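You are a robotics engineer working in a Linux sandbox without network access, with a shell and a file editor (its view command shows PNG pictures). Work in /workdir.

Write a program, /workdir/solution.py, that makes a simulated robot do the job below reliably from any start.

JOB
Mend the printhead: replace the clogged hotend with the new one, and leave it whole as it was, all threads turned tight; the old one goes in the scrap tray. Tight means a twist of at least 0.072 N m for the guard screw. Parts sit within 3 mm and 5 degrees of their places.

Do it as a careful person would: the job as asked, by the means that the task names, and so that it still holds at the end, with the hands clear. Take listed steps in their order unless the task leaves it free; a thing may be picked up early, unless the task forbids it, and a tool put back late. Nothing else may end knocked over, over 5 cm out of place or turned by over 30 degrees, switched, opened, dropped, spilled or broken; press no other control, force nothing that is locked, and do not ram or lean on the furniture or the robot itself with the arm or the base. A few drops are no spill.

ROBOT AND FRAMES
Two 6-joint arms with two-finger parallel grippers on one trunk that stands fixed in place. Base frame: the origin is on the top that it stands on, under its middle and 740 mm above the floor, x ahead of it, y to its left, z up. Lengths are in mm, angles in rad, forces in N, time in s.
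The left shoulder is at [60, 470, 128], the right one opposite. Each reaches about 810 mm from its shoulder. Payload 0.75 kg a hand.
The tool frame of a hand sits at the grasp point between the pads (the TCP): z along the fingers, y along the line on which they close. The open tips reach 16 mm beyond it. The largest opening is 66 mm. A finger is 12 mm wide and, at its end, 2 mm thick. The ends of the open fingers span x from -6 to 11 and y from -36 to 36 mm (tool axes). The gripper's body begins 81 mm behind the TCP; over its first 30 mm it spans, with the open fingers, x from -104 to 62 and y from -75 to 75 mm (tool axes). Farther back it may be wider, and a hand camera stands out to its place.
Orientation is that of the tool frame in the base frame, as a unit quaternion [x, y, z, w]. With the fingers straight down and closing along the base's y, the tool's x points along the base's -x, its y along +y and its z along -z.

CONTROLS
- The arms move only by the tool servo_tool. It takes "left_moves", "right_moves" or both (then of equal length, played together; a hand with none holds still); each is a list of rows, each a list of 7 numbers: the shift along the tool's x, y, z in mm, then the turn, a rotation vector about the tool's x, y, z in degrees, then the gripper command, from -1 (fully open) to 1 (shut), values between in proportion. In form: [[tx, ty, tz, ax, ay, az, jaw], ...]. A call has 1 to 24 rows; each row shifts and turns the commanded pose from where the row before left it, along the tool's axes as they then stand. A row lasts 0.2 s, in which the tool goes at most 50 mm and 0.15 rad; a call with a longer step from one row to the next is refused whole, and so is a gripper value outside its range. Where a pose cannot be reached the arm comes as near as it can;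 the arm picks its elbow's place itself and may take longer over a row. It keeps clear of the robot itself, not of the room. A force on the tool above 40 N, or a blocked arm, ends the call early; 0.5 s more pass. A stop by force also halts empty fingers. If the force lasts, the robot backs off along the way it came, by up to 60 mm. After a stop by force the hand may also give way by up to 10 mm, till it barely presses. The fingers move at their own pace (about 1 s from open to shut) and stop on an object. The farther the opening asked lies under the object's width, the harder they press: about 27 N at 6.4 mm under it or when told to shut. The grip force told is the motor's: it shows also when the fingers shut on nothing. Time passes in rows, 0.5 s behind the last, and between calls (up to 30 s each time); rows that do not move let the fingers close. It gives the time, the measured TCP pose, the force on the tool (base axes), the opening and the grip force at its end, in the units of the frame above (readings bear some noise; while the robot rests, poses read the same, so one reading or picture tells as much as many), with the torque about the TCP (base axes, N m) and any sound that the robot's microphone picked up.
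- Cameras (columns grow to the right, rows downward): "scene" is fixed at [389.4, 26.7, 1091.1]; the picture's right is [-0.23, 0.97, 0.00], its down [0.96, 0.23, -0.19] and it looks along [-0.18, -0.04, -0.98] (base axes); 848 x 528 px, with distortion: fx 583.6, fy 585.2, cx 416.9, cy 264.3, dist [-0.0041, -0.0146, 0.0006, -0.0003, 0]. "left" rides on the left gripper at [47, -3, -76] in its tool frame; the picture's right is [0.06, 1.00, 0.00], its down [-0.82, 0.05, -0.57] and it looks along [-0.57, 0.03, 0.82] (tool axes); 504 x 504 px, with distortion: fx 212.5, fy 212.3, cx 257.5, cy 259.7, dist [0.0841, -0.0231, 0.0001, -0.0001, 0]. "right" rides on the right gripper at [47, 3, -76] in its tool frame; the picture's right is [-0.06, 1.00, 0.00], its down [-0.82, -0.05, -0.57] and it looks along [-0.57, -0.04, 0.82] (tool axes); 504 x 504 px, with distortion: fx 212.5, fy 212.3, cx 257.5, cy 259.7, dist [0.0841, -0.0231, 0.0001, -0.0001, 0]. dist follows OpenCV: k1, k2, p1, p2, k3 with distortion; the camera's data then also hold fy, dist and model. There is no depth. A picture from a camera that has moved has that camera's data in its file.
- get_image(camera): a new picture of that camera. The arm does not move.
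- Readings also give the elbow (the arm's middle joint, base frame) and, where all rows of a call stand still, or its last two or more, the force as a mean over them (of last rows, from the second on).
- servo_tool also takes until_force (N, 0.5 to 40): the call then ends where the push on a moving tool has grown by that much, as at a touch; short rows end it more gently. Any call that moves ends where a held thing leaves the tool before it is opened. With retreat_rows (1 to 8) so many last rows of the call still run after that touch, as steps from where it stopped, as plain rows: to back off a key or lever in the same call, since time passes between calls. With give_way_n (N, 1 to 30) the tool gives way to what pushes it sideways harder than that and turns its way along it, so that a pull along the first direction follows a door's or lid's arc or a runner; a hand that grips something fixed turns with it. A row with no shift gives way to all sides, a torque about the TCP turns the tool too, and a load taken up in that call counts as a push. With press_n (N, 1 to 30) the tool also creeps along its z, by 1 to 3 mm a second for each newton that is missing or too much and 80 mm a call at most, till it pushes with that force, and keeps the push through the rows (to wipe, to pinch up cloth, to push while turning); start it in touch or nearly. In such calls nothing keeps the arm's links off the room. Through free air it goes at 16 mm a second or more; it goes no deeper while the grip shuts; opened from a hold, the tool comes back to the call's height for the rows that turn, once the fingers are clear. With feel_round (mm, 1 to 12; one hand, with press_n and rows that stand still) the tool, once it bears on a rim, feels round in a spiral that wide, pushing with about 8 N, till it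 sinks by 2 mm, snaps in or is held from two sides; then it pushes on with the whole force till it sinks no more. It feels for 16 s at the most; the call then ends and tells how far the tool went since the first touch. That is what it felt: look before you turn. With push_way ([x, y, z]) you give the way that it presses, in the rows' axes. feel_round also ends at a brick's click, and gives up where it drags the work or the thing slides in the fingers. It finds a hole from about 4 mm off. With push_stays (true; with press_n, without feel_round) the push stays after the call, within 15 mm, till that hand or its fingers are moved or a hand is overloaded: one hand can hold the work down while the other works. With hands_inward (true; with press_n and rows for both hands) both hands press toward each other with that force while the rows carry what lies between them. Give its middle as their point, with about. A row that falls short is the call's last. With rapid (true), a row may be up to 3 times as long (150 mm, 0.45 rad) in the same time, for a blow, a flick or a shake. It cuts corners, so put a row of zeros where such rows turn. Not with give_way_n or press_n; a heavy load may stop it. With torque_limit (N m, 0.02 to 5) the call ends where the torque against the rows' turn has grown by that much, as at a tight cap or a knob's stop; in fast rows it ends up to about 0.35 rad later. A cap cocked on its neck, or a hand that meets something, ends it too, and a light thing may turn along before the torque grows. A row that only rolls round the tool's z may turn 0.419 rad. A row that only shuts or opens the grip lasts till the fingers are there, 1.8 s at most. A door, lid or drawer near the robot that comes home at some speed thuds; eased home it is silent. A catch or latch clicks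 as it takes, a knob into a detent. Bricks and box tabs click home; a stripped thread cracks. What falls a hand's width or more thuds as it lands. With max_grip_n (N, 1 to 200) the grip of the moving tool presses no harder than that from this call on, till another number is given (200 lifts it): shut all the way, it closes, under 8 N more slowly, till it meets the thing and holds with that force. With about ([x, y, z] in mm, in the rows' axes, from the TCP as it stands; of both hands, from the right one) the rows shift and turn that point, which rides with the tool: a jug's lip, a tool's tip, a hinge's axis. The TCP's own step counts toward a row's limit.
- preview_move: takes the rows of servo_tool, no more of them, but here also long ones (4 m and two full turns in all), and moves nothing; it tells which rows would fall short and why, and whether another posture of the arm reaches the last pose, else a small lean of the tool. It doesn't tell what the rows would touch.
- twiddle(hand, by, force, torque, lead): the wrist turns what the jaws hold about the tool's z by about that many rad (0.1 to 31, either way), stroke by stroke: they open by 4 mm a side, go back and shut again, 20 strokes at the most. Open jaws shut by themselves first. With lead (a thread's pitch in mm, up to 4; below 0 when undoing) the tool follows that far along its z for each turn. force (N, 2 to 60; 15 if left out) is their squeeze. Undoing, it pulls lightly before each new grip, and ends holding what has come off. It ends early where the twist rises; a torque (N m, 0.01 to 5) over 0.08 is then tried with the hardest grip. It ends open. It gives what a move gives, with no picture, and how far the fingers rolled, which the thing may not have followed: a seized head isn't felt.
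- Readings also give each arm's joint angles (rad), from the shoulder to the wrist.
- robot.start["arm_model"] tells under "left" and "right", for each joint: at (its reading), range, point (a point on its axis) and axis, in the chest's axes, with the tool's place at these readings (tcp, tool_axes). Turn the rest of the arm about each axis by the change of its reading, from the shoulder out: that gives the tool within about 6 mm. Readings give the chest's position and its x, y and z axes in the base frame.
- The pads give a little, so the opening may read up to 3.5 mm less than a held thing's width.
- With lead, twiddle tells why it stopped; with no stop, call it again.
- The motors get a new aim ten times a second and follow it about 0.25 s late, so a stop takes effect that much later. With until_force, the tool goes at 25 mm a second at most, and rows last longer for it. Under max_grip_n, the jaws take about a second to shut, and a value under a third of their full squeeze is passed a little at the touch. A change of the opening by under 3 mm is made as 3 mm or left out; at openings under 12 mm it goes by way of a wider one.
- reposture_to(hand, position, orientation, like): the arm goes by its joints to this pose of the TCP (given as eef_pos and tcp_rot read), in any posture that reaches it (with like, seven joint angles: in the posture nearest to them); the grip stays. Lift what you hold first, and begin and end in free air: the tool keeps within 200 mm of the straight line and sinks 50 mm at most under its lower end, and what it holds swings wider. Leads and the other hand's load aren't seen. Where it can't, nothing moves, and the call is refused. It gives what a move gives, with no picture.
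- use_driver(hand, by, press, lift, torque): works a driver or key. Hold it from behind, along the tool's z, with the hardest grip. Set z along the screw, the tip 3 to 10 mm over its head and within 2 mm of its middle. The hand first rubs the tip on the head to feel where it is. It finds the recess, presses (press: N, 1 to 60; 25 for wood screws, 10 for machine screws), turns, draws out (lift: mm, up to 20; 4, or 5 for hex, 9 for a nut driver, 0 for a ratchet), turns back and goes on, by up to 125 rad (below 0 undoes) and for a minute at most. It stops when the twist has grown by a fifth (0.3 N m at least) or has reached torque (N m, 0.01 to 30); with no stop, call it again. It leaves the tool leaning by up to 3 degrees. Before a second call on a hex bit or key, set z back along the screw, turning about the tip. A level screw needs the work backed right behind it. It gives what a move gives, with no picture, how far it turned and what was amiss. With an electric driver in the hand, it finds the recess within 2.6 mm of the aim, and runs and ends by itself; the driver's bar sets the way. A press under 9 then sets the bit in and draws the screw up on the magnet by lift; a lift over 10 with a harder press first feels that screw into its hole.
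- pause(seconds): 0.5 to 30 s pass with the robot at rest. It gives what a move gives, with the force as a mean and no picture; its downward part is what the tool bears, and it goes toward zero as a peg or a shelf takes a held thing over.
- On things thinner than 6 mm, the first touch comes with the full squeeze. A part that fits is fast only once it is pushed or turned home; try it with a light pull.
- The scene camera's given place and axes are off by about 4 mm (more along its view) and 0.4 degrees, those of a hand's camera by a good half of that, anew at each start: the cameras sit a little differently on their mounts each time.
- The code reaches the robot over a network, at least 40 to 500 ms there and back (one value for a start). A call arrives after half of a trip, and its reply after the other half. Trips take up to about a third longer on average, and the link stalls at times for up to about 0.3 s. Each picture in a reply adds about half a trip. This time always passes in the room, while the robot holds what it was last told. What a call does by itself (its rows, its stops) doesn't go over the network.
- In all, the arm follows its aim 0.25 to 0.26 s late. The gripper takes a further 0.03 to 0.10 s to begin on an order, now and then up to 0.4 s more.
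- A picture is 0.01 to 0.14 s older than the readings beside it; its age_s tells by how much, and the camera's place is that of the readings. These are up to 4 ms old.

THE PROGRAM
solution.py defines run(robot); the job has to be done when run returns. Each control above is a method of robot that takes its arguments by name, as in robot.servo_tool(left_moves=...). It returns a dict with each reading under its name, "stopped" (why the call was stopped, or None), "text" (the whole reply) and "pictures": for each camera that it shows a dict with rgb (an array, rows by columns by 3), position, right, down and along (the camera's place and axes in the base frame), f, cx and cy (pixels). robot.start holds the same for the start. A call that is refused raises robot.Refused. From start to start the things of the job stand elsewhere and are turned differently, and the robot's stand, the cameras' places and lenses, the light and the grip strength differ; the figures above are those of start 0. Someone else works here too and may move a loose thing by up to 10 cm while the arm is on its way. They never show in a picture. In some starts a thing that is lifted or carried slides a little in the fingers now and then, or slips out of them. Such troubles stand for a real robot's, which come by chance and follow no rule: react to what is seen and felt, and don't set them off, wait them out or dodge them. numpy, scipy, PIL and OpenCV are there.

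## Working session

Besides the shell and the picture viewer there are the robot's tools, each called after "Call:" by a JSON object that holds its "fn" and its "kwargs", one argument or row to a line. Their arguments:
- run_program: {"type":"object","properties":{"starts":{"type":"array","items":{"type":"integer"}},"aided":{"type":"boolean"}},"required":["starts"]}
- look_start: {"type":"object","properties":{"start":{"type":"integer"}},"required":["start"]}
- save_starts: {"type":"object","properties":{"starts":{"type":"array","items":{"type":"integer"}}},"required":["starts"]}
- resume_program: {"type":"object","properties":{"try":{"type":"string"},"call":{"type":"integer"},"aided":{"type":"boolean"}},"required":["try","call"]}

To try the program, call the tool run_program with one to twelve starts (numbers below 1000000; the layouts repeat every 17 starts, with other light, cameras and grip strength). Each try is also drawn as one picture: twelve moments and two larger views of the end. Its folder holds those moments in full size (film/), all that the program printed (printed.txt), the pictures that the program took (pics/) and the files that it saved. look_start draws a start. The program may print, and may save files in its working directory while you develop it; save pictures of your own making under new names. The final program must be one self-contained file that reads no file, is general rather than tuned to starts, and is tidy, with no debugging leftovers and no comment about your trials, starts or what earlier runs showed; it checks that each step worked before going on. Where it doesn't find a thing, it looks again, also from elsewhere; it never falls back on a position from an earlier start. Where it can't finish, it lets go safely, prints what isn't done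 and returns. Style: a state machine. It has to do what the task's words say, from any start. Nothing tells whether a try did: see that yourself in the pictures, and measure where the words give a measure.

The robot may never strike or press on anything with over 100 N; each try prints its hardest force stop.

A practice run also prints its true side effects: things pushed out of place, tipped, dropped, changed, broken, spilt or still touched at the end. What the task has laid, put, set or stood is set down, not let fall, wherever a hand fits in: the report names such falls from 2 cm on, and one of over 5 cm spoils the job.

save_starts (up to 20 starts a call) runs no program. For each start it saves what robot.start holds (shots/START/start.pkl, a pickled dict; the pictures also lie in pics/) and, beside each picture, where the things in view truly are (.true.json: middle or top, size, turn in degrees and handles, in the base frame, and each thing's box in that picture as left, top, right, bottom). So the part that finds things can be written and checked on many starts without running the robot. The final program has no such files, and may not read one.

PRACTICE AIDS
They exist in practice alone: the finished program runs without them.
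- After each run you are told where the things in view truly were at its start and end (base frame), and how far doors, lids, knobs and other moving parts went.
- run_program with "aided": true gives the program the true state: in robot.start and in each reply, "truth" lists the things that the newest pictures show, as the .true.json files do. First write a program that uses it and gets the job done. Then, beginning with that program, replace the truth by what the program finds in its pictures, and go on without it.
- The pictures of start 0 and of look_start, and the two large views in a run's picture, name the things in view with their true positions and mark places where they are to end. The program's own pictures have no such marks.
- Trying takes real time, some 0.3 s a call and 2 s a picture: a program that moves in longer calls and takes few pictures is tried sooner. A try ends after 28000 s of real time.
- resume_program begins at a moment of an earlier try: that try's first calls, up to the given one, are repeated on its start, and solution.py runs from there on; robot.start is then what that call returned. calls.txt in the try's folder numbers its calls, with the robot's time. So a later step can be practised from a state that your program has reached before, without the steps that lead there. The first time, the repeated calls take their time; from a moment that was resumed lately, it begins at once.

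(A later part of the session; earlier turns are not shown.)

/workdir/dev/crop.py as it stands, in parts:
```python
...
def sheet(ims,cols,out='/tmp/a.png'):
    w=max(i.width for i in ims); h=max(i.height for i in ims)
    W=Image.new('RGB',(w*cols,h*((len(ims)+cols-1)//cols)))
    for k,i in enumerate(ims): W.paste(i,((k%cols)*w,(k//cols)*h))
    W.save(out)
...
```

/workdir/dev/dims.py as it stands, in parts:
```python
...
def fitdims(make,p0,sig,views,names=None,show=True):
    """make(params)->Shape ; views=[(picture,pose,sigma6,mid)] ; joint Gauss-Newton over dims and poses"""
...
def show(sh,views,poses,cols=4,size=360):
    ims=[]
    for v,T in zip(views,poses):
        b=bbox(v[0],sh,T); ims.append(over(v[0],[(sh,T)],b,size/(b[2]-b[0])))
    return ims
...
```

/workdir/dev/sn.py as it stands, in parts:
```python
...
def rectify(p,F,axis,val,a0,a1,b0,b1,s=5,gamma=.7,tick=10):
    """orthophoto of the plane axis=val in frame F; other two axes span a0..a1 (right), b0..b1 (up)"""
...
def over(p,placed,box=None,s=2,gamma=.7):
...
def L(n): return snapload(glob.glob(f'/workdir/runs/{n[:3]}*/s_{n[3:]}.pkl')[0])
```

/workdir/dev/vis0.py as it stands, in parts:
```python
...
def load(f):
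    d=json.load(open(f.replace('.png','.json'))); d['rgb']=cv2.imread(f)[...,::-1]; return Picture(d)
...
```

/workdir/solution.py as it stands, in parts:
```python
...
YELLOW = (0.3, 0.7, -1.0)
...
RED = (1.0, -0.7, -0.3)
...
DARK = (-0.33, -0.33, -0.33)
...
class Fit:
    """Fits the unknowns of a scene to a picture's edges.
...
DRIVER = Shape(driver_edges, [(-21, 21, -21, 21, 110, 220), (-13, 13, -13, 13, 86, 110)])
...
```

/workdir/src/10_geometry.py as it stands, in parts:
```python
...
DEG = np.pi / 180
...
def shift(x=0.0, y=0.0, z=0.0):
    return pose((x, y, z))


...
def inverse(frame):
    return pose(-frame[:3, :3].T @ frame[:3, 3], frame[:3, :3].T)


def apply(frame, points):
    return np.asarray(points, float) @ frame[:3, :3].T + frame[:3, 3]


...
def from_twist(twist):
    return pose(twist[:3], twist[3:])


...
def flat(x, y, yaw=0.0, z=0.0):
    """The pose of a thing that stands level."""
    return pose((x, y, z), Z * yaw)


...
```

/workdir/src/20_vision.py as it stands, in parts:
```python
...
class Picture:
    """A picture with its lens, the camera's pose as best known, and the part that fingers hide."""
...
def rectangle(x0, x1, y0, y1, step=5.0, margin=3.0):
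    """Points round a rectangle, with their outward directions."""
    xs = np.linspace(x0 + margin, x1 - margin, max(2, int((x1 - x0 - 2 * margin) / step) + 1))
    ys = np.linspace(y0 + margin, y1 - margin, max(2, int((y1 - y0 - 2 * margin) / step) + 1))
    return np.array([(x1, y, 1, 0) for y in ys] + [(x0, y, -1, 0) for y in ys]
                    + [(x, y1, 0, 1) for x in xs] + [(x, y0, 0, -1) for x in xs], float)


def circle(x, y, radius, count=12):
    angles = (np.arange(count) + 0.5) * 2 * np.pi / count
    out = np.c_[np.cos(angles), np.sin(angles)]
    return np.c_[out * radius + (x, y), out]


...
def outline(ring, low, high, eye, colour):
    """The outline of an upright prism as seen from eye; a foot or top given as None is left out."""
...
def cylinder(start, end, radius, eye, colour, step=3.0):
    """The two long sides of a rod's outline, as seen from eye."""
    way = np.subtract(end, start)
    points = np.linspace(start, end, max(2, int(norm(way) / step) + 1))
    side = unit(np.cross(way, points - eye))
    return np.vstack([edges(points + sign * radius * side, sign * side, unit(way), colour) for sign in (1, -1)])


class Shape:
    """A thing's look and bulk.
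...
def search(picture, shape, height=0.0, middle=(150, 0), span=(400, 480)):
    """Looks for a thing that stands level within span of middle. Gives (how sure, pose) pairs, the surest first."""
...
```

View /tmp/a.png

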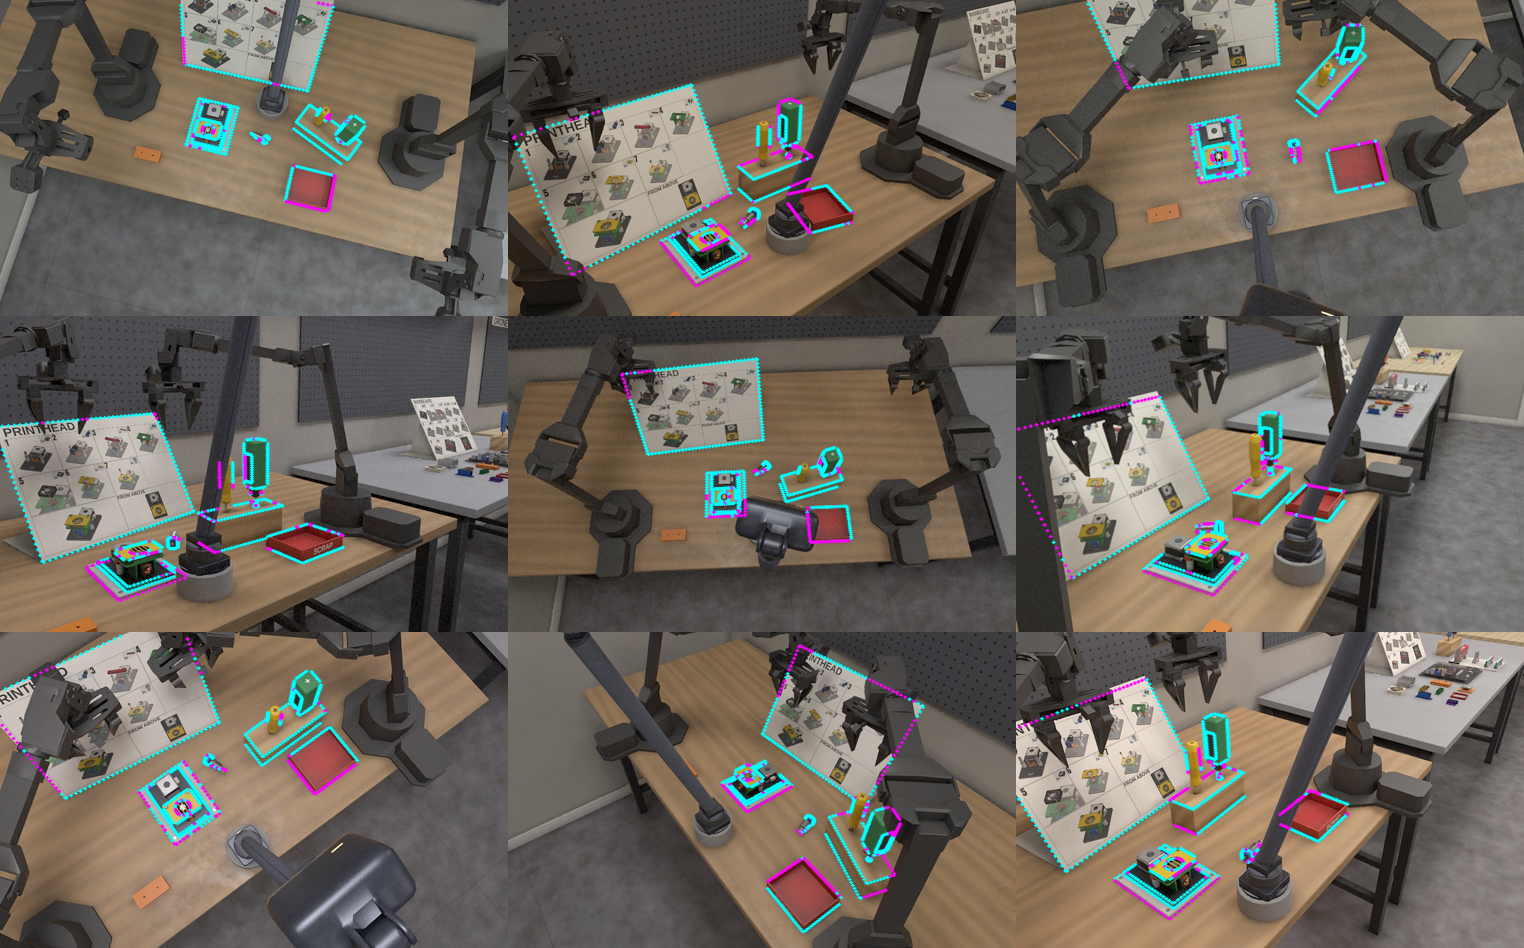

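```bash
cd /workdir && cat > /tmp/v.py <<'E'
exec(open('/workdir/dev/dims.py').read())
def tray(p): return Shape(lambda e:[outline(rectangle(-p[0],p[0],-p[1],p[1],6),p[2],p[3],e,RED)])
V=[(L('042t0'),flat(68,-275,90*DEG),TABLE,(0,0,13))]
for s in (0,5,7,8,13,6,14,1):
    p=Picture(pickle.load(open(f'shots/{s}/start.pkl','rb'))['pictures']['scene']); V.append((p,search(p,TRAY)[0][1],[4,4,3,.01,.01,.03],(0,0,13)))
import io,contextlib
q,P=fitdims(tray,[65,55,0,26],[3,3,.1,3],V,'a b lo hi'); ims=show(tray(q),V[:4],P)
def blk(p):
    def f(eye):
        ring = rectangle(-p[0],p[0],p[1],p[1]+190, 8)
        return [cylinder((0,p[2],128),(0,p[2],184),p[3],eye,YELLOW,4),outline(ring,70,70,eye,(0.8,0.8,0.4)),outline(ring,0,None,eye,DARK),outline(circle(0,0,p[4],14),70,70,eye,DARK)]
    return Shape(f)
B=flat(246.5,-191,-21*DEG)
V=[(L(n),B,TABLE,(0,40,70)) for n in ('042d0','042d5','015n0','024v1')][:3]
q,P=fitdims(blk,[35,-52.5,83.5,14.5,4.8],[1,3,3,2,1],V,'w y0 m r h'); 
ims+=[over(v[0],[(blk(q),T)],(100,0,400,300),1.2) for v,T in zip(V,P)]
p=L('015n0'); 
sheet(ims,4)
E
python3 /tmp/v.py | grep -v '^  '; cat dev/e13.py dev/e14.py | head -50; grep -l "press(" dev/e*.py; head -c 2500 runs/020_start2/printed.txt
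```

```text
a=63.12(0.12) b=53.07(0.11) lo=-0.01(0.10) hi=26.44(0.41) inl 648 664
w=34.92(0.13) y0=-52.46(0.21) m=81.81(0.63) r=16.57(0.19) h=5.18(0.10) inl 220 235
def run(robot):
    robot=Tap(robot); H=flat(188,70); S=[NEST,CARRIAGE,STACK]
    try:
        a,b=restore2(robot,'020','free'); a.picture()
        T=tip_at(H,(-26,0,62),90)@shift(-3,0,0); a.move(T); print(a.settle(T,.6,5))
        T=tip_at(H,(-26,0,43),90)@shift(-3,0,0); a.move(T,6); print(a.settle(T,.6,5)); snap(a,'pre'); say(a,'at',H)
        a.grip(0); say(a,'grip',H); snap(a,'grip'); truth(a); ck2([a,b],'grip')
        for z in (4,10,18,30,60):
            a.move(shift(0,0,z)@T,4); say(a,'lift',H)
            if z in (10,30): truth(a)
        snap(a,'up'); truth(a)
        P=flat(0,0,0); 
        a.move(shift(0,160,60)@T); snap(a,'side'); a.move(shift(0,160,0)@T,10); a.move(shift(0,160,-11)@T,3); say(a,'down',H); truth(a)
        a.grip(66); a.move(shift(0,160,60)@T); snap(a,'put'); truth(a)
        for k,(p,yaw) in enumerate((((-26,0,70),180),((-26,0,70),90),((-20,0,70),0))):
            jgo(a,tip_at(H,p,yaw)); look(a,H,S[:2]); snap(a,f'v{k}')
        truth(a); ck2([a,b],'open')
    finally: robot.save()
def run(robot):
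    robot=Tap(robot); H=flat(188,70); out=[]
    try:
        a,b=restore2(robot,'020','free')
        q0=a.joints(a.command)
        def to(d,rows=1,tag=''):
            a.send([a.forward(q0+d*1e-3)]*rows); out.append((tag,d,(a.joints(a.read)-q0)*1e3,(np.delete(a.reply['left_joint angles'],2)-q0)*1e3,a.force,a.reply['clock']))
        for lo,hi,st in ((0,24,2),(24,-16,-2)):
            for k in range(lo+st,hi+st//2,st): to(np.ones(6)*k,tag='slow')
        for s in (1,-1):
            for tgt in (0,1,2,3):
                a.send([a.forward(q0+(tgt+s*k)*1e-3) for k in (-20,-40,-40,-30,-20,-10,-5,0)]); to(np.ones(6)*tgt,tag=f'uni{s}')
        for s in (1,-1):
            for tgt in (0,1,2,3):
                a.send([a.forward(q0+(tgt+s*k)*1e-3) for k in (20,20,-18,-18,16,16,-14,-14,12,12,-10,-10,7,7,-4,-4,2,0)]); to(np.ones(6)*tgt,tag=f'dith{s}')
    finally: _pk.dump(out,open('out.pkl','wb'))
dev/e10.py
dev/e11.py
dev/e19.py
[204] stroke: t=232 tip [-8.04 29.19 58.96] z [0.37 0.01] yaw -140.9 F [ 1.  -5.7  0.2] Tz -0.17 op 7.8 32.7  
     1.19 7.8 [([181.0, 100.0, 56.0], 56.0, 0)]
[1.26 0.2  1.83 0.01 1.08 1.98]
[218] stroke: t=249 tip [-7.1  30.1  60.16] z [-0.12  0.33] yaw -140.4 F [-3.4  6.1 -0.2] Tz -0.17 op 7.3 33.3  
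     0.97 7.3 [([181.0, 100.0, 56.0], -83.0, 0)]
[223] stroke: t=258 tip [-7.19 30.03 59.15] z [-0.04  0.11] yaw -140.0 F [ 0.9 -3.5  3.4] Tz -0.16 op 7.8 33.0  
     0.48 7.8 [([181.0, 100.0, 56.0], 137.0, 0)]
[237] stroke: t=274 tip [-6.02 30.86 60.58] z [-0.2   0.55] yaw -140.3 F [ 0.7  0.7 -1.2] Tz -0.15 op 7.8 32.8  
     1.45 7.8 [([181.0, 100.0, 57.0], -6.0, 0)]
[251] stroke: t=290 tip [-7.01 30.06 60.48] z [-0.19  0.55] yaw -140.3 F [-1.5  7.5 -0.7] Tz -0.14 op 7.8 33.0  
     0.32 7.8 [([181.0, 100.0, 58.0], -150.0, 0)]
[263] stroke: t=304 tip [-7.28 29.84 60.55] z [-0.03  0.11] yaw -140.2 F [ 1.9 -4.5  0.5] Tz -0.09 op 7.8 32.8  
     0.48 7.8 [([181.0, 100.0, 58.0], 70.0, 0)]
[268] stroke: t=313 tip [-6.67 29.91 61.14] z [0.   0.01] yaw -140.4 F [ 0.9 -0.3 -0.5] Tz -0.1 op 7.8 33.4  
     0.3 7.8 [([181.0, 99.0, 59.0], -72.0, 0)]
[282] stroke: t=329 tip [-6.7  30.14 61.77] z [-0.15  0.44] yaw -140.5 F [-0.4  4.5 -1.1] Tz -0.16 op 7.8 33.0  
     0.59 7.8 [([181.0, 99.0, 59.0], 148.0, 1)]
CK undone 283
[289] look [-0.46 -0.11  0.17 -0.08  0.18 -0.05] +- [0.21 0.16 0.19 0.11 0.12 0.07] [80 16 49] [96 16 58]
   truth [('new hotend', [41.0, -123.0, 11.0], -133.0, 0), ('neck clamp', [181.0, 70.0, 35.0], -90.0, 0), ('fan duct', [162.0, 69.0, 29.0], -90.0, 0), ('small fan', [159.0, 69.0, 49.0], -90.0, 0), ('fan guard', [162.0, 69.0, 54.0], -89.0, 0), ('guard scre', [181.0, 99.0, 58.0], 148.0, 0), ('guard scre', [181.0, 40.0, 58.0], 91.0, 0), ('clogged ho', [156.0, 70.0, 23.0], -90.0, 0), ('printhead ', [188.0, 70.0, 30.0], -90.0, 0)]
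CK free 289
```

View /tmp/a.png

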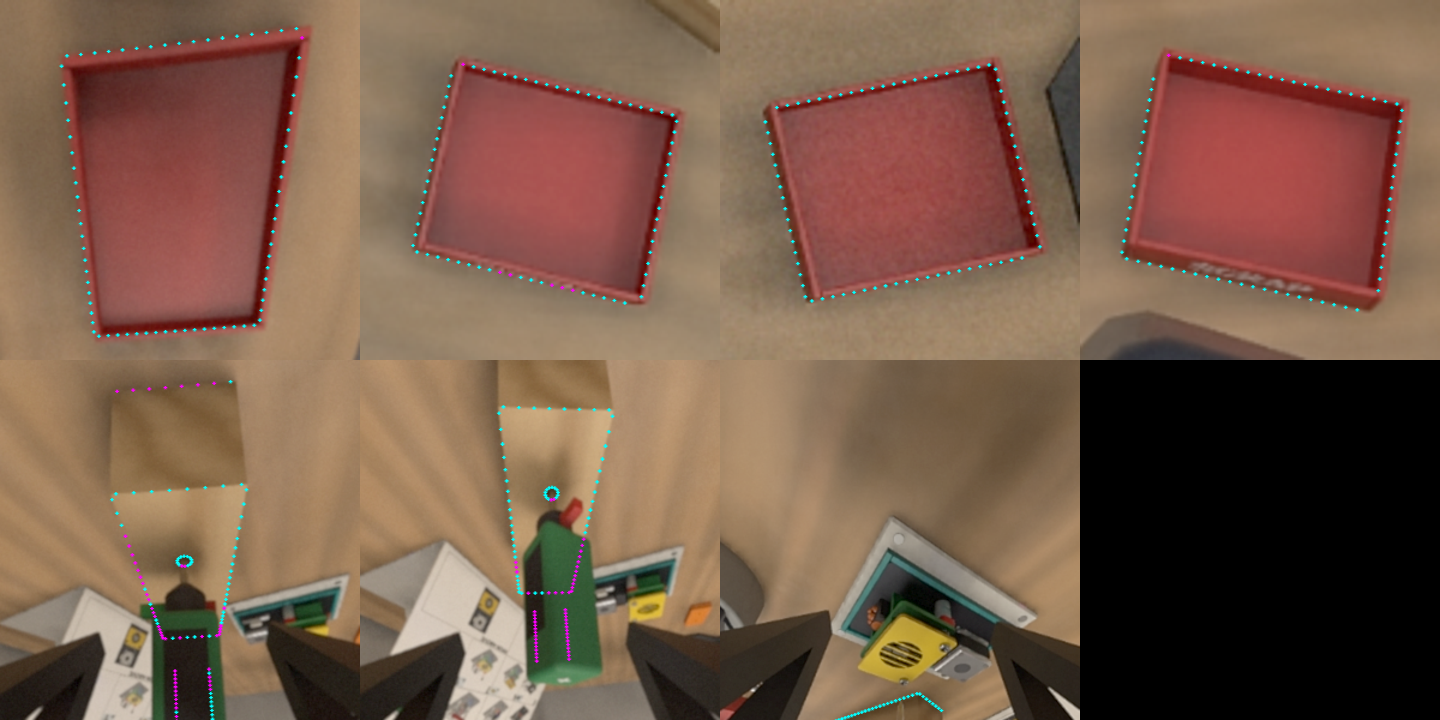

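```bash
cd /workdir && cat dev/e11.py; grep -v "^look\|^\[.*look" runs/018_start2/printed.txt | cut -c1-190 | head -60; ls runs | tail -30 | tr '\n' ' '; python3 - <<'E'
import pickle,glob
L=pickle.load(open(glob.glob('/workdir/runs/042*/log.pkl')[0],'rb'))
r=[x for x in L if x[1]=='servo_tool'][-1][3]; print({k:v for k,v in r.items() if k not in('truth',)})
print(set(k for x in L for k in x[3]))
E
```

```text
def run(robot):
    robot=Tap(robot); H=flat(188,70); S=[NEST,CARRIAGE,STACK]
    try:
        a,b=restore2(robot,'018','up'); a.picture(); held=b.held
        def st(F=0): 
            T=b.true()@held; print(F,'est',T[:3,3].round(1),(T[:2,2]/DEG).round(1),'F',b.force,b.reply.get('sound') or '',b.reply['stopped'] or '',b.reply['clock'],end=''); dtruth(b)
        jgo(a,lean((60,220,150),-60,20)); a.picture()
        tip=lambda:np.array([t['pivot'] for t in b.reply['truth'] if 'shaft' in t['name']][0])
        W=flat(182,102,-12*DEG,80); b.move(W@inverse(held)); b.picture()
        for z in (68,64):
            W[2,3]=z; b.settle(W@inverse(held)); st(); W[:2,3]+=[181,100]-tip()[:2]
        W[2,3]=60; b.move(W@inverse(held),3); st()
        press(b,[4,8,12,12,12,12,12,12,12,6,0],st)
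        T=b.true()
        for z in (3,8,15,40): b.move(shift(0,0,z)@T,4); st()
        b.move(flat(200,-190,-25*DEG,130)@inverse(held))
        for k,(p,yaw) in enumerate((((-26,0,100),180),((-26,0,100),90),((-26,0,100),0))):
            jgo(a,tip_at(H,p,yaw)); look(a,H,S); snap(a,f'v{k}')
        truth(a); ck2([a,b],'free')
    finally: robot.save()
0 est [181.8  42.   59.9] [0.  0.2] F [ -2.3 -11.7  -6.2]   124.7   scr [181.0, 100.0, 54.0] -90.0   scr [181.0, 40.0, 54.0] -90.0   bar -5.0   tip [181.0, 40.0, 59.0] [0.0, 0.0, 1.0] turn -
4 est [181.9  42.1  59.8] [0.  0.2] F [-1.4 -9.  -1.1]   125.7   scr [181.0, 100.0, 54.0] -89.0   scr [181.0, 40.0, 54.0] -90.0   bar -5.0   tip [181.0, 40.0, 58.0] [0.0, 0.0, 1.0] turn -0.0
8 est [181.5  42.2  58.8] [0.1 0.3] F [ 0.8 -3.1  4.3]   126.5   scr [181.0, 100.0, 54.0] -89.0   scr [181.0, 40.0, 54.0] -89.0   bar -5.0   tip [181.0, 40.0, 58.0] [0.0, 0.01, 1.0] turn 11.
12 est [181.6  42.7  59.5] [0.1 0.1] F [ 0.6 -2.8 11.8]   127.2   scr [181.0, 100.0, 54.0] -89.0   scr [181.0, 40.0, 54.0] -73.0   bar -5.0   tip [181.0, 40.0, 58.0] [0.0, 0.01, 1.0] turn 39
15 est [181.4  43.4  60.9] [ 0.1 -0.2] F [ 0.2 -1.5 14.9]   128.0   scr [181.0, 100.0, 54.0] -89.0   scr [181.0, 40.0, 56.0] -93.0   bar -5.0   tip [181.0, 40.0, 60.0] [0.0, 0.01, 1.0] turn 
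18 est [181.7  43.5  62.8] [-0.  0.] F [-0.1 -4.6 14.2]   128.8   scr [181.0, 100.0, 54.0] -89.0   scr [181.0, 40.0, 57.0] -114.0   bar -5.0   tip [181.0, 40.0, 61.0] [0.0, 0.01, 1.0] turn 1
20 est [182.   43.2  63.3] [-0.1  0.1] F [-1.1 -5.5 12.1]   129.6   scr [181.0, 100.0, 54.0] -89.0   scr [181.0, 40.0, 58.0] -133.0   bar -5.0   tip [181.0, 40.0, 62.0] [0.0, 0.01, 1.0] turn
22 est [181.5  43.   63.3] [0.  0.1] F [-1.4 -2.1 14.6]   130.4   scr [181.0, 100.0, 54.0] -89.0   scr [181.0, 40.0, 58.0] -142.0   bar -5.0   tip [181.0, 40.0, 62.0] [0.0, 0.01, 1.0] turn 3
22 est [181.3  42.5  63.3] [0.1 0.3] F [-1.7 -1.5 14.5]   131.2   scr [181.0, 100.0, 54.0] -89.0   scr [181.0, 40.0, 58.0] -161.0   bar -5.0   tip [181.0, 40.0, 62.0] [0.0, 0.01, 1.0] turn 3
22 est [181.4  42.4  63.3] [0.1 0.3] F [ 0.7  4.3 16.4]   131.9   scr [181.0, 100.0, 54.0] -89.0   scr [181.0, 40.0, 58.0] -170.0   bar -5.0   tip [181.0, 40.0, 62.0] [0.0, 0.01, 1.0] turn 4
22 est [181.6  42.2  63.3] [0.1 0.3] F [ 2.3  6.8 19.7]   132.7   scr [181.0, 100.0, 54.0] -89.0   scr [181.0, 40.0, 58.0] 170.0   bar -5.0   tip [181.0, 40.0, 62.0] [0.0, 0.01, 1.0] turn 53
22 est [181.6  42.3  63.3] [-0.1  0.3] F [ 0.5  5.1 19.7]   133.5   scr [181.0, 100.0, 54.0] -89.0   scr [181.0, 40.0, 58.0] 161.0   bar -5.0   tip [181.0, 40.0, 62.0] [0.0, 0.01, 1.0] turn 
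22 est [181.4  42.3  63.3] [-0.   0.3] F [-0.1  5.2 20.5]   134.3   scr [181.0, 100.0, 54.0] -89.0   scr [181.0, 40.0, 58.0] 142.0   bar -5.0   tip [181.0, 40.0, 62.0] [0.0, 0.01, 1.0] turn 
22 est [181.5  42.2  63.3] [-0.1  0.3] F [ 1.2  6.9 18.6]   135.1   scr [181.0, 100.0, 54.0] -89.0   scr [181.0, 40.0, 58.0] 132.0   bar -5.0   tip [181.0, 40.0, 62.0] [0.0, 0.01, 1.0] turn 
22 est [181.3  42.4  63.3] [0.  0.2] F [ 0.3  6.4 18.7]   135.9   scr [181.0, 100.0, 54.0] -89.0   scr [181.0, 40.0, 58.0] 113.0   bar -5.0   tip [181.0, 40.0, 62.0] [0.0, 0.01, 1.0] turn 81
22 est [181.4  42.4  63. ] [0.  0.2] F [ 1.1  8.5 18.9]   136.7   scr [181.0, 100.0, 54.0] -89.0   scr [181.0, 39.0, 58.0] 104.0   bar -5.0   tip [181.0, 39.0, 62.0] [0.0, 0.01, 1.0] turn 88
22 est [181.4  42.3  63. ] [0.  0.2] F [ 1.6 10.4 21.3]   137.4   scr [181.0, 100.0, 54.0] -89.0   scr [181.0, 39.0, 58.0] 94.0   bar -5.0   tip [181.0, 39.0, 62.0] [0.0, 0.01, 1.0] turn 956
22 est [181.4  42.2  63. ] [0.  0.2] F [ 1.1 10.3 21.2]   138.2   scr [181.0, 100.0, 54.0] -89.0   scr [181.0, 39.0, 58.0] 85.0   bar -5.0   tip [181.0, 39.0, 62.0] [0.0, 0.01, 1.0] turn 102
22 est [181.3  41.9  63. ] [0.1 0.3] F [ 1.5 10.2 21. ]   139.0   scr [181.0, 100.0, 54.0] -89.0   scr [181.0, 39.0, 58.0] 66.0   bar -5.0   tip [181.0, 39.0, 62.0] [0.0, 0.01, 1.0] turn 109
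CK out 123
0 est [181.8  41.4  63.6] [0.  0.3] F [-1.2 -6.2 -3.5]   142.6   scr [181.0, 100.0, 54.0] -89.0   scr [181.0, 39.0, 58.0] 85.0   bar -5.0   tip [181.0, 39.0, 62.0] [0.0, 0.01, 1.0] turn 1278
0 est [181.7  42.3  65.7] [0.1 0.2] F [ -2.  -11.9  -8.5]   143.7   scr [181.0, 100.0, 54.0] -89.0   scr [181.0, 40.0, 58.0] 89.0   bar -5.0   tip [181.0, 40.0, 65.0] [0.0, 0.01, 1.0] turn 1
0 est [181.6  42.2  69.4] [-0.1  0.4] F [-0.1 -5.5 -5.2]   144.9   scr [181.0, 100.0, 54.0] -89.0   scr [181.0, 40.0, 58.0] 89.0   bar -5.0   tip [181.0, 40.0, 68.0] [0.0, 0.01, 1.0] turn 12
0 est [181.1  42.3  72.8] [0.  0.4] F [-1.  -5.1 -9.6]   146.1   scr [181.0, 100.0, 54.0] -89.0   scr [181.0, 40.0, 58.0] 89.0   bar -5.0   tip [180.0, 40.0, 72.0] [0.0, 0.01, 1.0] turn 1278
0 est [180.1  42.2  85.1] [0.3 0.8] F [-0.3 -2.3 -9.4]   147.9   scr [181.0, 100.0, 54.0] -89.0   scr [181.0, 40.0, 58.0] 89.0   bar -5.0   tip [179.0, 40.0, 84.0] [0.0, 0.02, 1.0] turn 1278
CK up 129
013_start2 014_start2 015_start2 016_start2 017_start2 018_start2 019_start2 020_start2 021_start2 022_start2 023_start2 024_start2 025_start2 026_start2 027_start2 028_start2 029_start2 030_start2 031_start2 032_start2 033_start2 034_start2 035_start2 036_start2 037_start2 038_start2 039_start2 040_start2 041_start2 042_start2 {'stopped': None, 'text': "clock: 125.8\nleft_eef_pos: [197.5, 296.9, 248.7]\nleft_tcp_rot: [-0.012, 1.0, -0.017, -0.002]\nleft_contact_force: [-0.2, -0.3, 0.5]\nleft_ft_torque: [-0.03, -0.01, -0.03]\nleft_opening: 66.0\nleft_gripper_force: 0.0\nleft_joint angles: [0.878, -0.471, 0.0, 1.955, 0.024, 1.632, 0.902]\nleft_elbow: [7.1, 534.2, 422.1]\nright_eef_pos: [41.6, -123.9, 59.0]\nright_tcp_rot: [0.379, 0.926, 0.01, 0.0]\nright_contact_force: [0.8, 0.1, -6.2]\nright_ft_torque: [0.05, 0.07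, -0.17]\nright_opening: 20.8\nright_gripper_force: 32.6\nright_joint angles: [1.628, 0.103, 0.0, 2.037, -0.01, 0.983, 2.41]\nright_elbow: [54.9, -380.2, 420.1]\nright joints allow a turn about the tool's z of: [0.524, -5.411]\nchest position: [-0.1, 0.0, 127.9]\nchest axes: [[1.0, 0.0, 0.0], [0.0, 1.0, 0.0], [0.0, 0.0, 1.0]]", 'clock': 125.8, 'left_eef_pos': [197.5, 296.9, 248.7], 'left_tcp_rot': [-0.012, 1.0, -0.017, -0.002], 'left_contact_force': [-0.2, -0.3, 0.5], 'left_ft_torque': [-0.03, -0.01, -0.03], 'left_opening': 66.0, 'left_gripper_force': 0.0, 'left_joint angles': [0.878, -0.471, 0.0, 1.955, 0.024, 1.632, 0.902], 'left_elbow': [7.1, 534.2, 422.1], 'right_eef_pos': [41.6, -123.9, 59.0], 'right_tcp_rot': [0.379, 0.926, 0.01, 0.0], 'right_contact_force': [0.8, 0.1, -6.2], 'right_ft_torque': [0.05, 0.07, -0.17], 'right_opening': 20.8, 'right_gripper_force': 32.6, 'right_joint angles': [1.628, 0.103, 0.0, 2.037, -0.01, 0.983, 2.41], 'right_elbow': [54.9, -380.2, 420.1], "right joints allow a turn about the tool's z of": [0.524, -5.411], 'chest position': [-0.1, 0.0, 127.9], 'chest axes': [[1.0, 0.0, 0.0], [0.0, 1.0, 0.0], [0.0, 0.0, 1.0]]}
{'truth', 'right_mean force', 'left_gripper_force', 'left_contact_force', 'left_joint angles', 'heard', 'stopped', 'right_tcp_rot', 'right_eef_pos', 'chest position', 'right_contact_force', 'clock', 'left_eef_pos', 'left_ft_torque', 'left_opening', 'text', 'right_joint angles', 'right_opening', 'taken', 'left_tcp_rot', 'chest axes', 'left_elbow', 'right_ft_torque', "right joints allow a turn about the tool's z of", 'left_mean force', 'right_elbow', 'right_gripper_force'}
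```

```bash
cd /workdir && python3 - <<'E'
import pickle,glob,collections
H=collections.Counter(); S=collections.Counter()
for f in sorted(glob.glob('/workdir/runs/*/log.pkl')):
    for n,k,kw,r in pickle.load(open(f,'rb')):
        if r.get('heard'): H[(f[14:17],str(r['heard'])[:150])]+=1
        if r.get('stopped'): S[str(r['stopped'])[:110]]+=1
for k,v in H.items(): print(k,v)
for k,v in S.most_common(12): print(v,k)
E
sed -n 1,30p dev/e9.py | cut -c1-220; sed -n 1,20p dev/e8.py | cut -c1-220
```

```text
def run(robot):
    robot=Tap(robot); H=flat(188,70); S=[NEST,CARRIAGE,STACK]
    try:
        a,b=restore2(robot,'015','over'); held=b.held
        W=flat(181,40,-12*DEG,100); b.move(W@inverse(held)); D=b.true()@held
        N=pose((4,-5,109))@lean((0,0,0),-90,70)@spin(Z,-11*DEG)@shift(-3.8,0,-16)
        jgo(a,D@N@shift(0,0,-60)); say(a,'pre'); print(a.joints(a.read))
        D=locate(snap(a,'p'),DRIVER,D,(0,0,160),[5,5,5,.03,.03,.03],name='o1.png')
        a.move(D@N@shift(0,0,-30)); a.settle(D@N@shift(0,0,-30),.8)
        D=locate(snap(a,'q'),DRIVER,D,(0,0,160),[2,2,2,.02,.02,.02],name='o2.png')
        a.move(D@N); a.settle(D@N,.8); snap(a,'r'); dtruth(a); ck2([a,b],'bar')
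        for f in (4,8,15,200):
            a.grip(0,max_grip_n=f); say(a,'squeeze'); dtruth(a)
            if a.opening<46: break
        snap(a,'s'); a.grip(66,max_grip_n=200); snap(a,'t'); dtruth(a); a.move(D@N@shift(0,0,-60))
        D2=locate(snap(b,'up'),DRIVER,b.true()@held,(0,0,160),[2,2,3,.03,.03,.02],name='o3.png'); b.held=inverse(b.true())@D2
        jgo(a,lean((181+130*.5,40+130*.87,130),-120,20)); ck2([a,b],'sw')
    finally: robot.save(); _pk.dump(GAPS,open('gaps.pkl','wb'))
def run(robot):
    robot=Tap(robot); H=flat(188,70); S=[NEST,CARRIAGE,STACK]
    try:
        a,b=restore2(robot,'015','over'); a.picture(); held=b.held
        for z in (66,60):
            W=flat(182,42.5,-12*DEG,z); b.move(W@inverse(held),5); print(b.settle(W@inverse(held))); dtruth(b)
        snap(b,'at'); snap(a,'n'); ck2([a,b],'at')
        def st(): 
            T=b.true()@held; print('   est tip',T[:3,3],T[:2,2]/DEG,'F',b.force,'gap',wrap(b.joints(b.command)-b.joints(b.read))*1e3,b.reply.get('sound'),b.reply['stopped'],'t',b.reply['clock']); dtruth(b)
        st()
        for k in range(14):
            b.send([shift(0,0,-2)@b.command]); st()
        b.send([shift(0,0,40)@b.command]); st()
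    finally: robot.save(); _pk.dump(GAPS,open('gaps.pkl','wb'))Traceback (most recent call last):
  File "<stdin>", line 4, in <module>
ValueError: too many values to unpack (expected 4)
```

```bash
cd /workdir && python3 - <<'E'
import pickle,glob,collections
H=collections.Counter(); S=collections.Counter()
for f in sorted(glob.glob('/workdir/runs/*/log.pkl')):
    for x in pickle.load(open(f,'rb')):
        r=x[-1]
        if not isinstance(r,dict): continue
        if r.get('heard'): H[(f[14:17],str(r['heard'])[:150])]+=1
        if r.get('stopped'): S[str(r['stopped'])[:150]]+=1
for k,v in H.items(): print(k,v)
for k,v in S.most_common(12): print(v,k)
E
```

```text
('017', 'click') 1
('041', 'click') 1
('042', 'click, click') 1
6 stopped in row 3 (left hand): the torque grew by the amount asked; the commanded pose is now the measured one
5 stopped in row 4 (left hand): the torque grew by the amount asked; the commanded pose is now the measured one
2 stopped in row 6 (left hand): the torque grew by the amount asked; the commanded pose is now the measured one
1 the grip shut on nothing
1 the jaws are shut, and hold nothing
1 stopped in row 19 (left hand): the torque grew by the amount asked; the commanded pose is now the measured one
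1 stopped in row 13 (left hand): the torque grew by the amount asked; the commanded pose is now the measured one
1 the twist at the wrist rose to the torque asked for
1 stopped in row 3 (left hand): the held thing left the tool; the commanded pose is now the measured one
1 stopped in row 5 (left hand): the torque grew by the amount asked; the commanded pose is now the measured one
1 stopped in row 23 (left hand): the force on the tool passed its limit at 54 N (the readings are from after the stop); the commanded pose is now the me
1 stopped in row 4 (left hand): the force on the tool passed its limit at 60 N (the readings are from after the stop); the commanded pose is now the mea
```

```bash
cd /workdir && cat dev/e28.py | cut -c1-240; cat dev/e22.py | cut -c1-240 | head -20; cat > /tmp/v.py <<'E'
exec(open('/workdir/dev/dims.py').read())
ims=[]
for n,z in (('017p',98),('017r',99),('017t',100),('016n',59)):
    p=L(n); T=flat(180,40,-11*DEG,z); M=shift(0,0,150); at=lambda x:T@M@from_twist(x)@inverse(M)
    f=Fit(p,lambda x:[(DRIVER,inverse(p.camera)@at(x))],[4,4,3,.03,.03,.05],(12,8,6,4,3,2,1.5)); D=at(f.x); print(D[:3,3],f.hits,f.shown,apply(inverse(D),p.camera[:3,3]))
    ims+=[rectify(p,D,1,5,-40,40,75,135,4.5)]
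    ims+=[over(p,[(DRIVER,D)],(100,100,400,400),1.2)]
sheet(ims,4)
E
python3 /tmp/v.py
```

```text
def run(robot):
    robot=Tap(robot); H=flat(188,70); S=[NEST,CARRIAGE,STACK]
    def F(path,**k): a.follow([a.joints(a.reading_for(p)) for p in path],touch=True,**k)
    def get(n): return [t for t in a.reply['truth'] if n in t['name']][0]
    def t2(tag): 
        d,c=get('duct'),get('carr'); print(tag,'%.1f'%(a.true()[2,3]-G[2,3]),'d',d['centre'][2]-29,d['tilt'],'c',c['centre'][2]-30,c['tilt'],end=' | '); return c['centre'][2]<30.5 and d['centre'][2]>33
    rng=np.random.default_rng(1); M=shift(181,70,42)
    def about(T,dz): return shift(0,0,dz)@M@T@inverse(M)@G
    sg=(1,1,1,-1,-1,-1)*2+(0,0)
    W={'u':[spin(X,s*2.5*DEG) for s in sg],'yaw':[spin(Z,s*1.5*DEG) for s in sg],'v':[spin(Y,s*2*DEG) for s in sg],'circ':[shift(2*np.cos(t),2*np.sin(t),0) for t in np.arange(16)*np.pi/4]+[np.eye(4)]*2}
    try:
        a,b=restore2(robot,'038','pregrip'); a.picture()
        T0=tip_at(H,(-26.6,0,42),90)@shift(-3.8,0,0); names=list(W)
        for k in range(12):
            E=from_twist(rng.normal(size=6)*[.7,.6,.3,.005,.005,.005])
            T=T0@shift(0,0,TIP)@E@shift(0,0,-TIP); a.settle(T,.5,3); a.grip(0); G=a.true()
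            F([shift(0,0,z)@G for z in (2,4,6,8,8)])
            if not t2('lift'):
                for n in names:
                    F([about(T,8) for T in W[n]])
                    if t2(n): break
                names=names[1:]+names[:1]
            print()
            F([shift(0,0,3)@G]); a.grip(60); a.move(T0,3,touch=True)
        tr(a,'carr','duct','guard','fan')
    finally: robot.save()
def run(robot):
    robot=Tap(robot); H=flat(188,70); S=[NEST,CARRIAGE]
    def tr(N=('neck clamp','printhead carriage','clogged hotend')): print('     ',[(t['centre'],t['yaw'],t['tilt']) for t in a.reply['truth'] if t['name'] in N])
    try:
        a,b=restore2(robot,'033','clamp'); a.picture()
        G=tip_at(H,(-7.5,0,35.5),90)@shift(-3.8,0,0); a.move(G,5); a.settle(G,.5,4); a.grip(0); say(a,'grip',H); tr(); ck2([a,b],'cgrip')
        for dz in (4,8,12,18,26): a.move(shift(0,0,dz)@G,2); say(a,'lift',H); tr()
        snap(a,'cup')
        if [t for t in a.reply['truth'] if t['name']=='printhead carriage'][0]['centre'][2]>32: return
        a.move(shift(0,0,45)@G)
        P=shift(60,240,0)@G; a.move(shift(0,0,45)@P); a.move(shift(0,0,-22)@P,10); a.move(shift(0,0,-30)@P,2); a.grip(40); a.move(shift(0,0,20)@P); snap(a,'cput'); tr(); a.grip(66)
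        a.move(shift(0,0,50)@P)
        jgo(a,lean((175,140,55),-90,55)); look(a,H,S); snap(a,'c0')
        jgo(a,tip_at(H,(-7,0,60),90)); look(a,H,S); snap(a,'c1')
        jgo(a,tip_at(H,(-26,0,60),180)); look(a,H,S); snap(a,'c2'); ck2([a,b],'hot')
    finally: robot.save()
[181.04  44.56  99.11] [124] [165] [  3.93 157.1  112.46]
[179.28  37.89 101.32] [91] [147] [ -9.23 101.99 103.05]
[184.27  41.96 100.85] [104] [148] [-17.93  96.65 101.87]
[179.23  43.28  59.07] [78] [112] [ 63.29 192.03 124.79]
```

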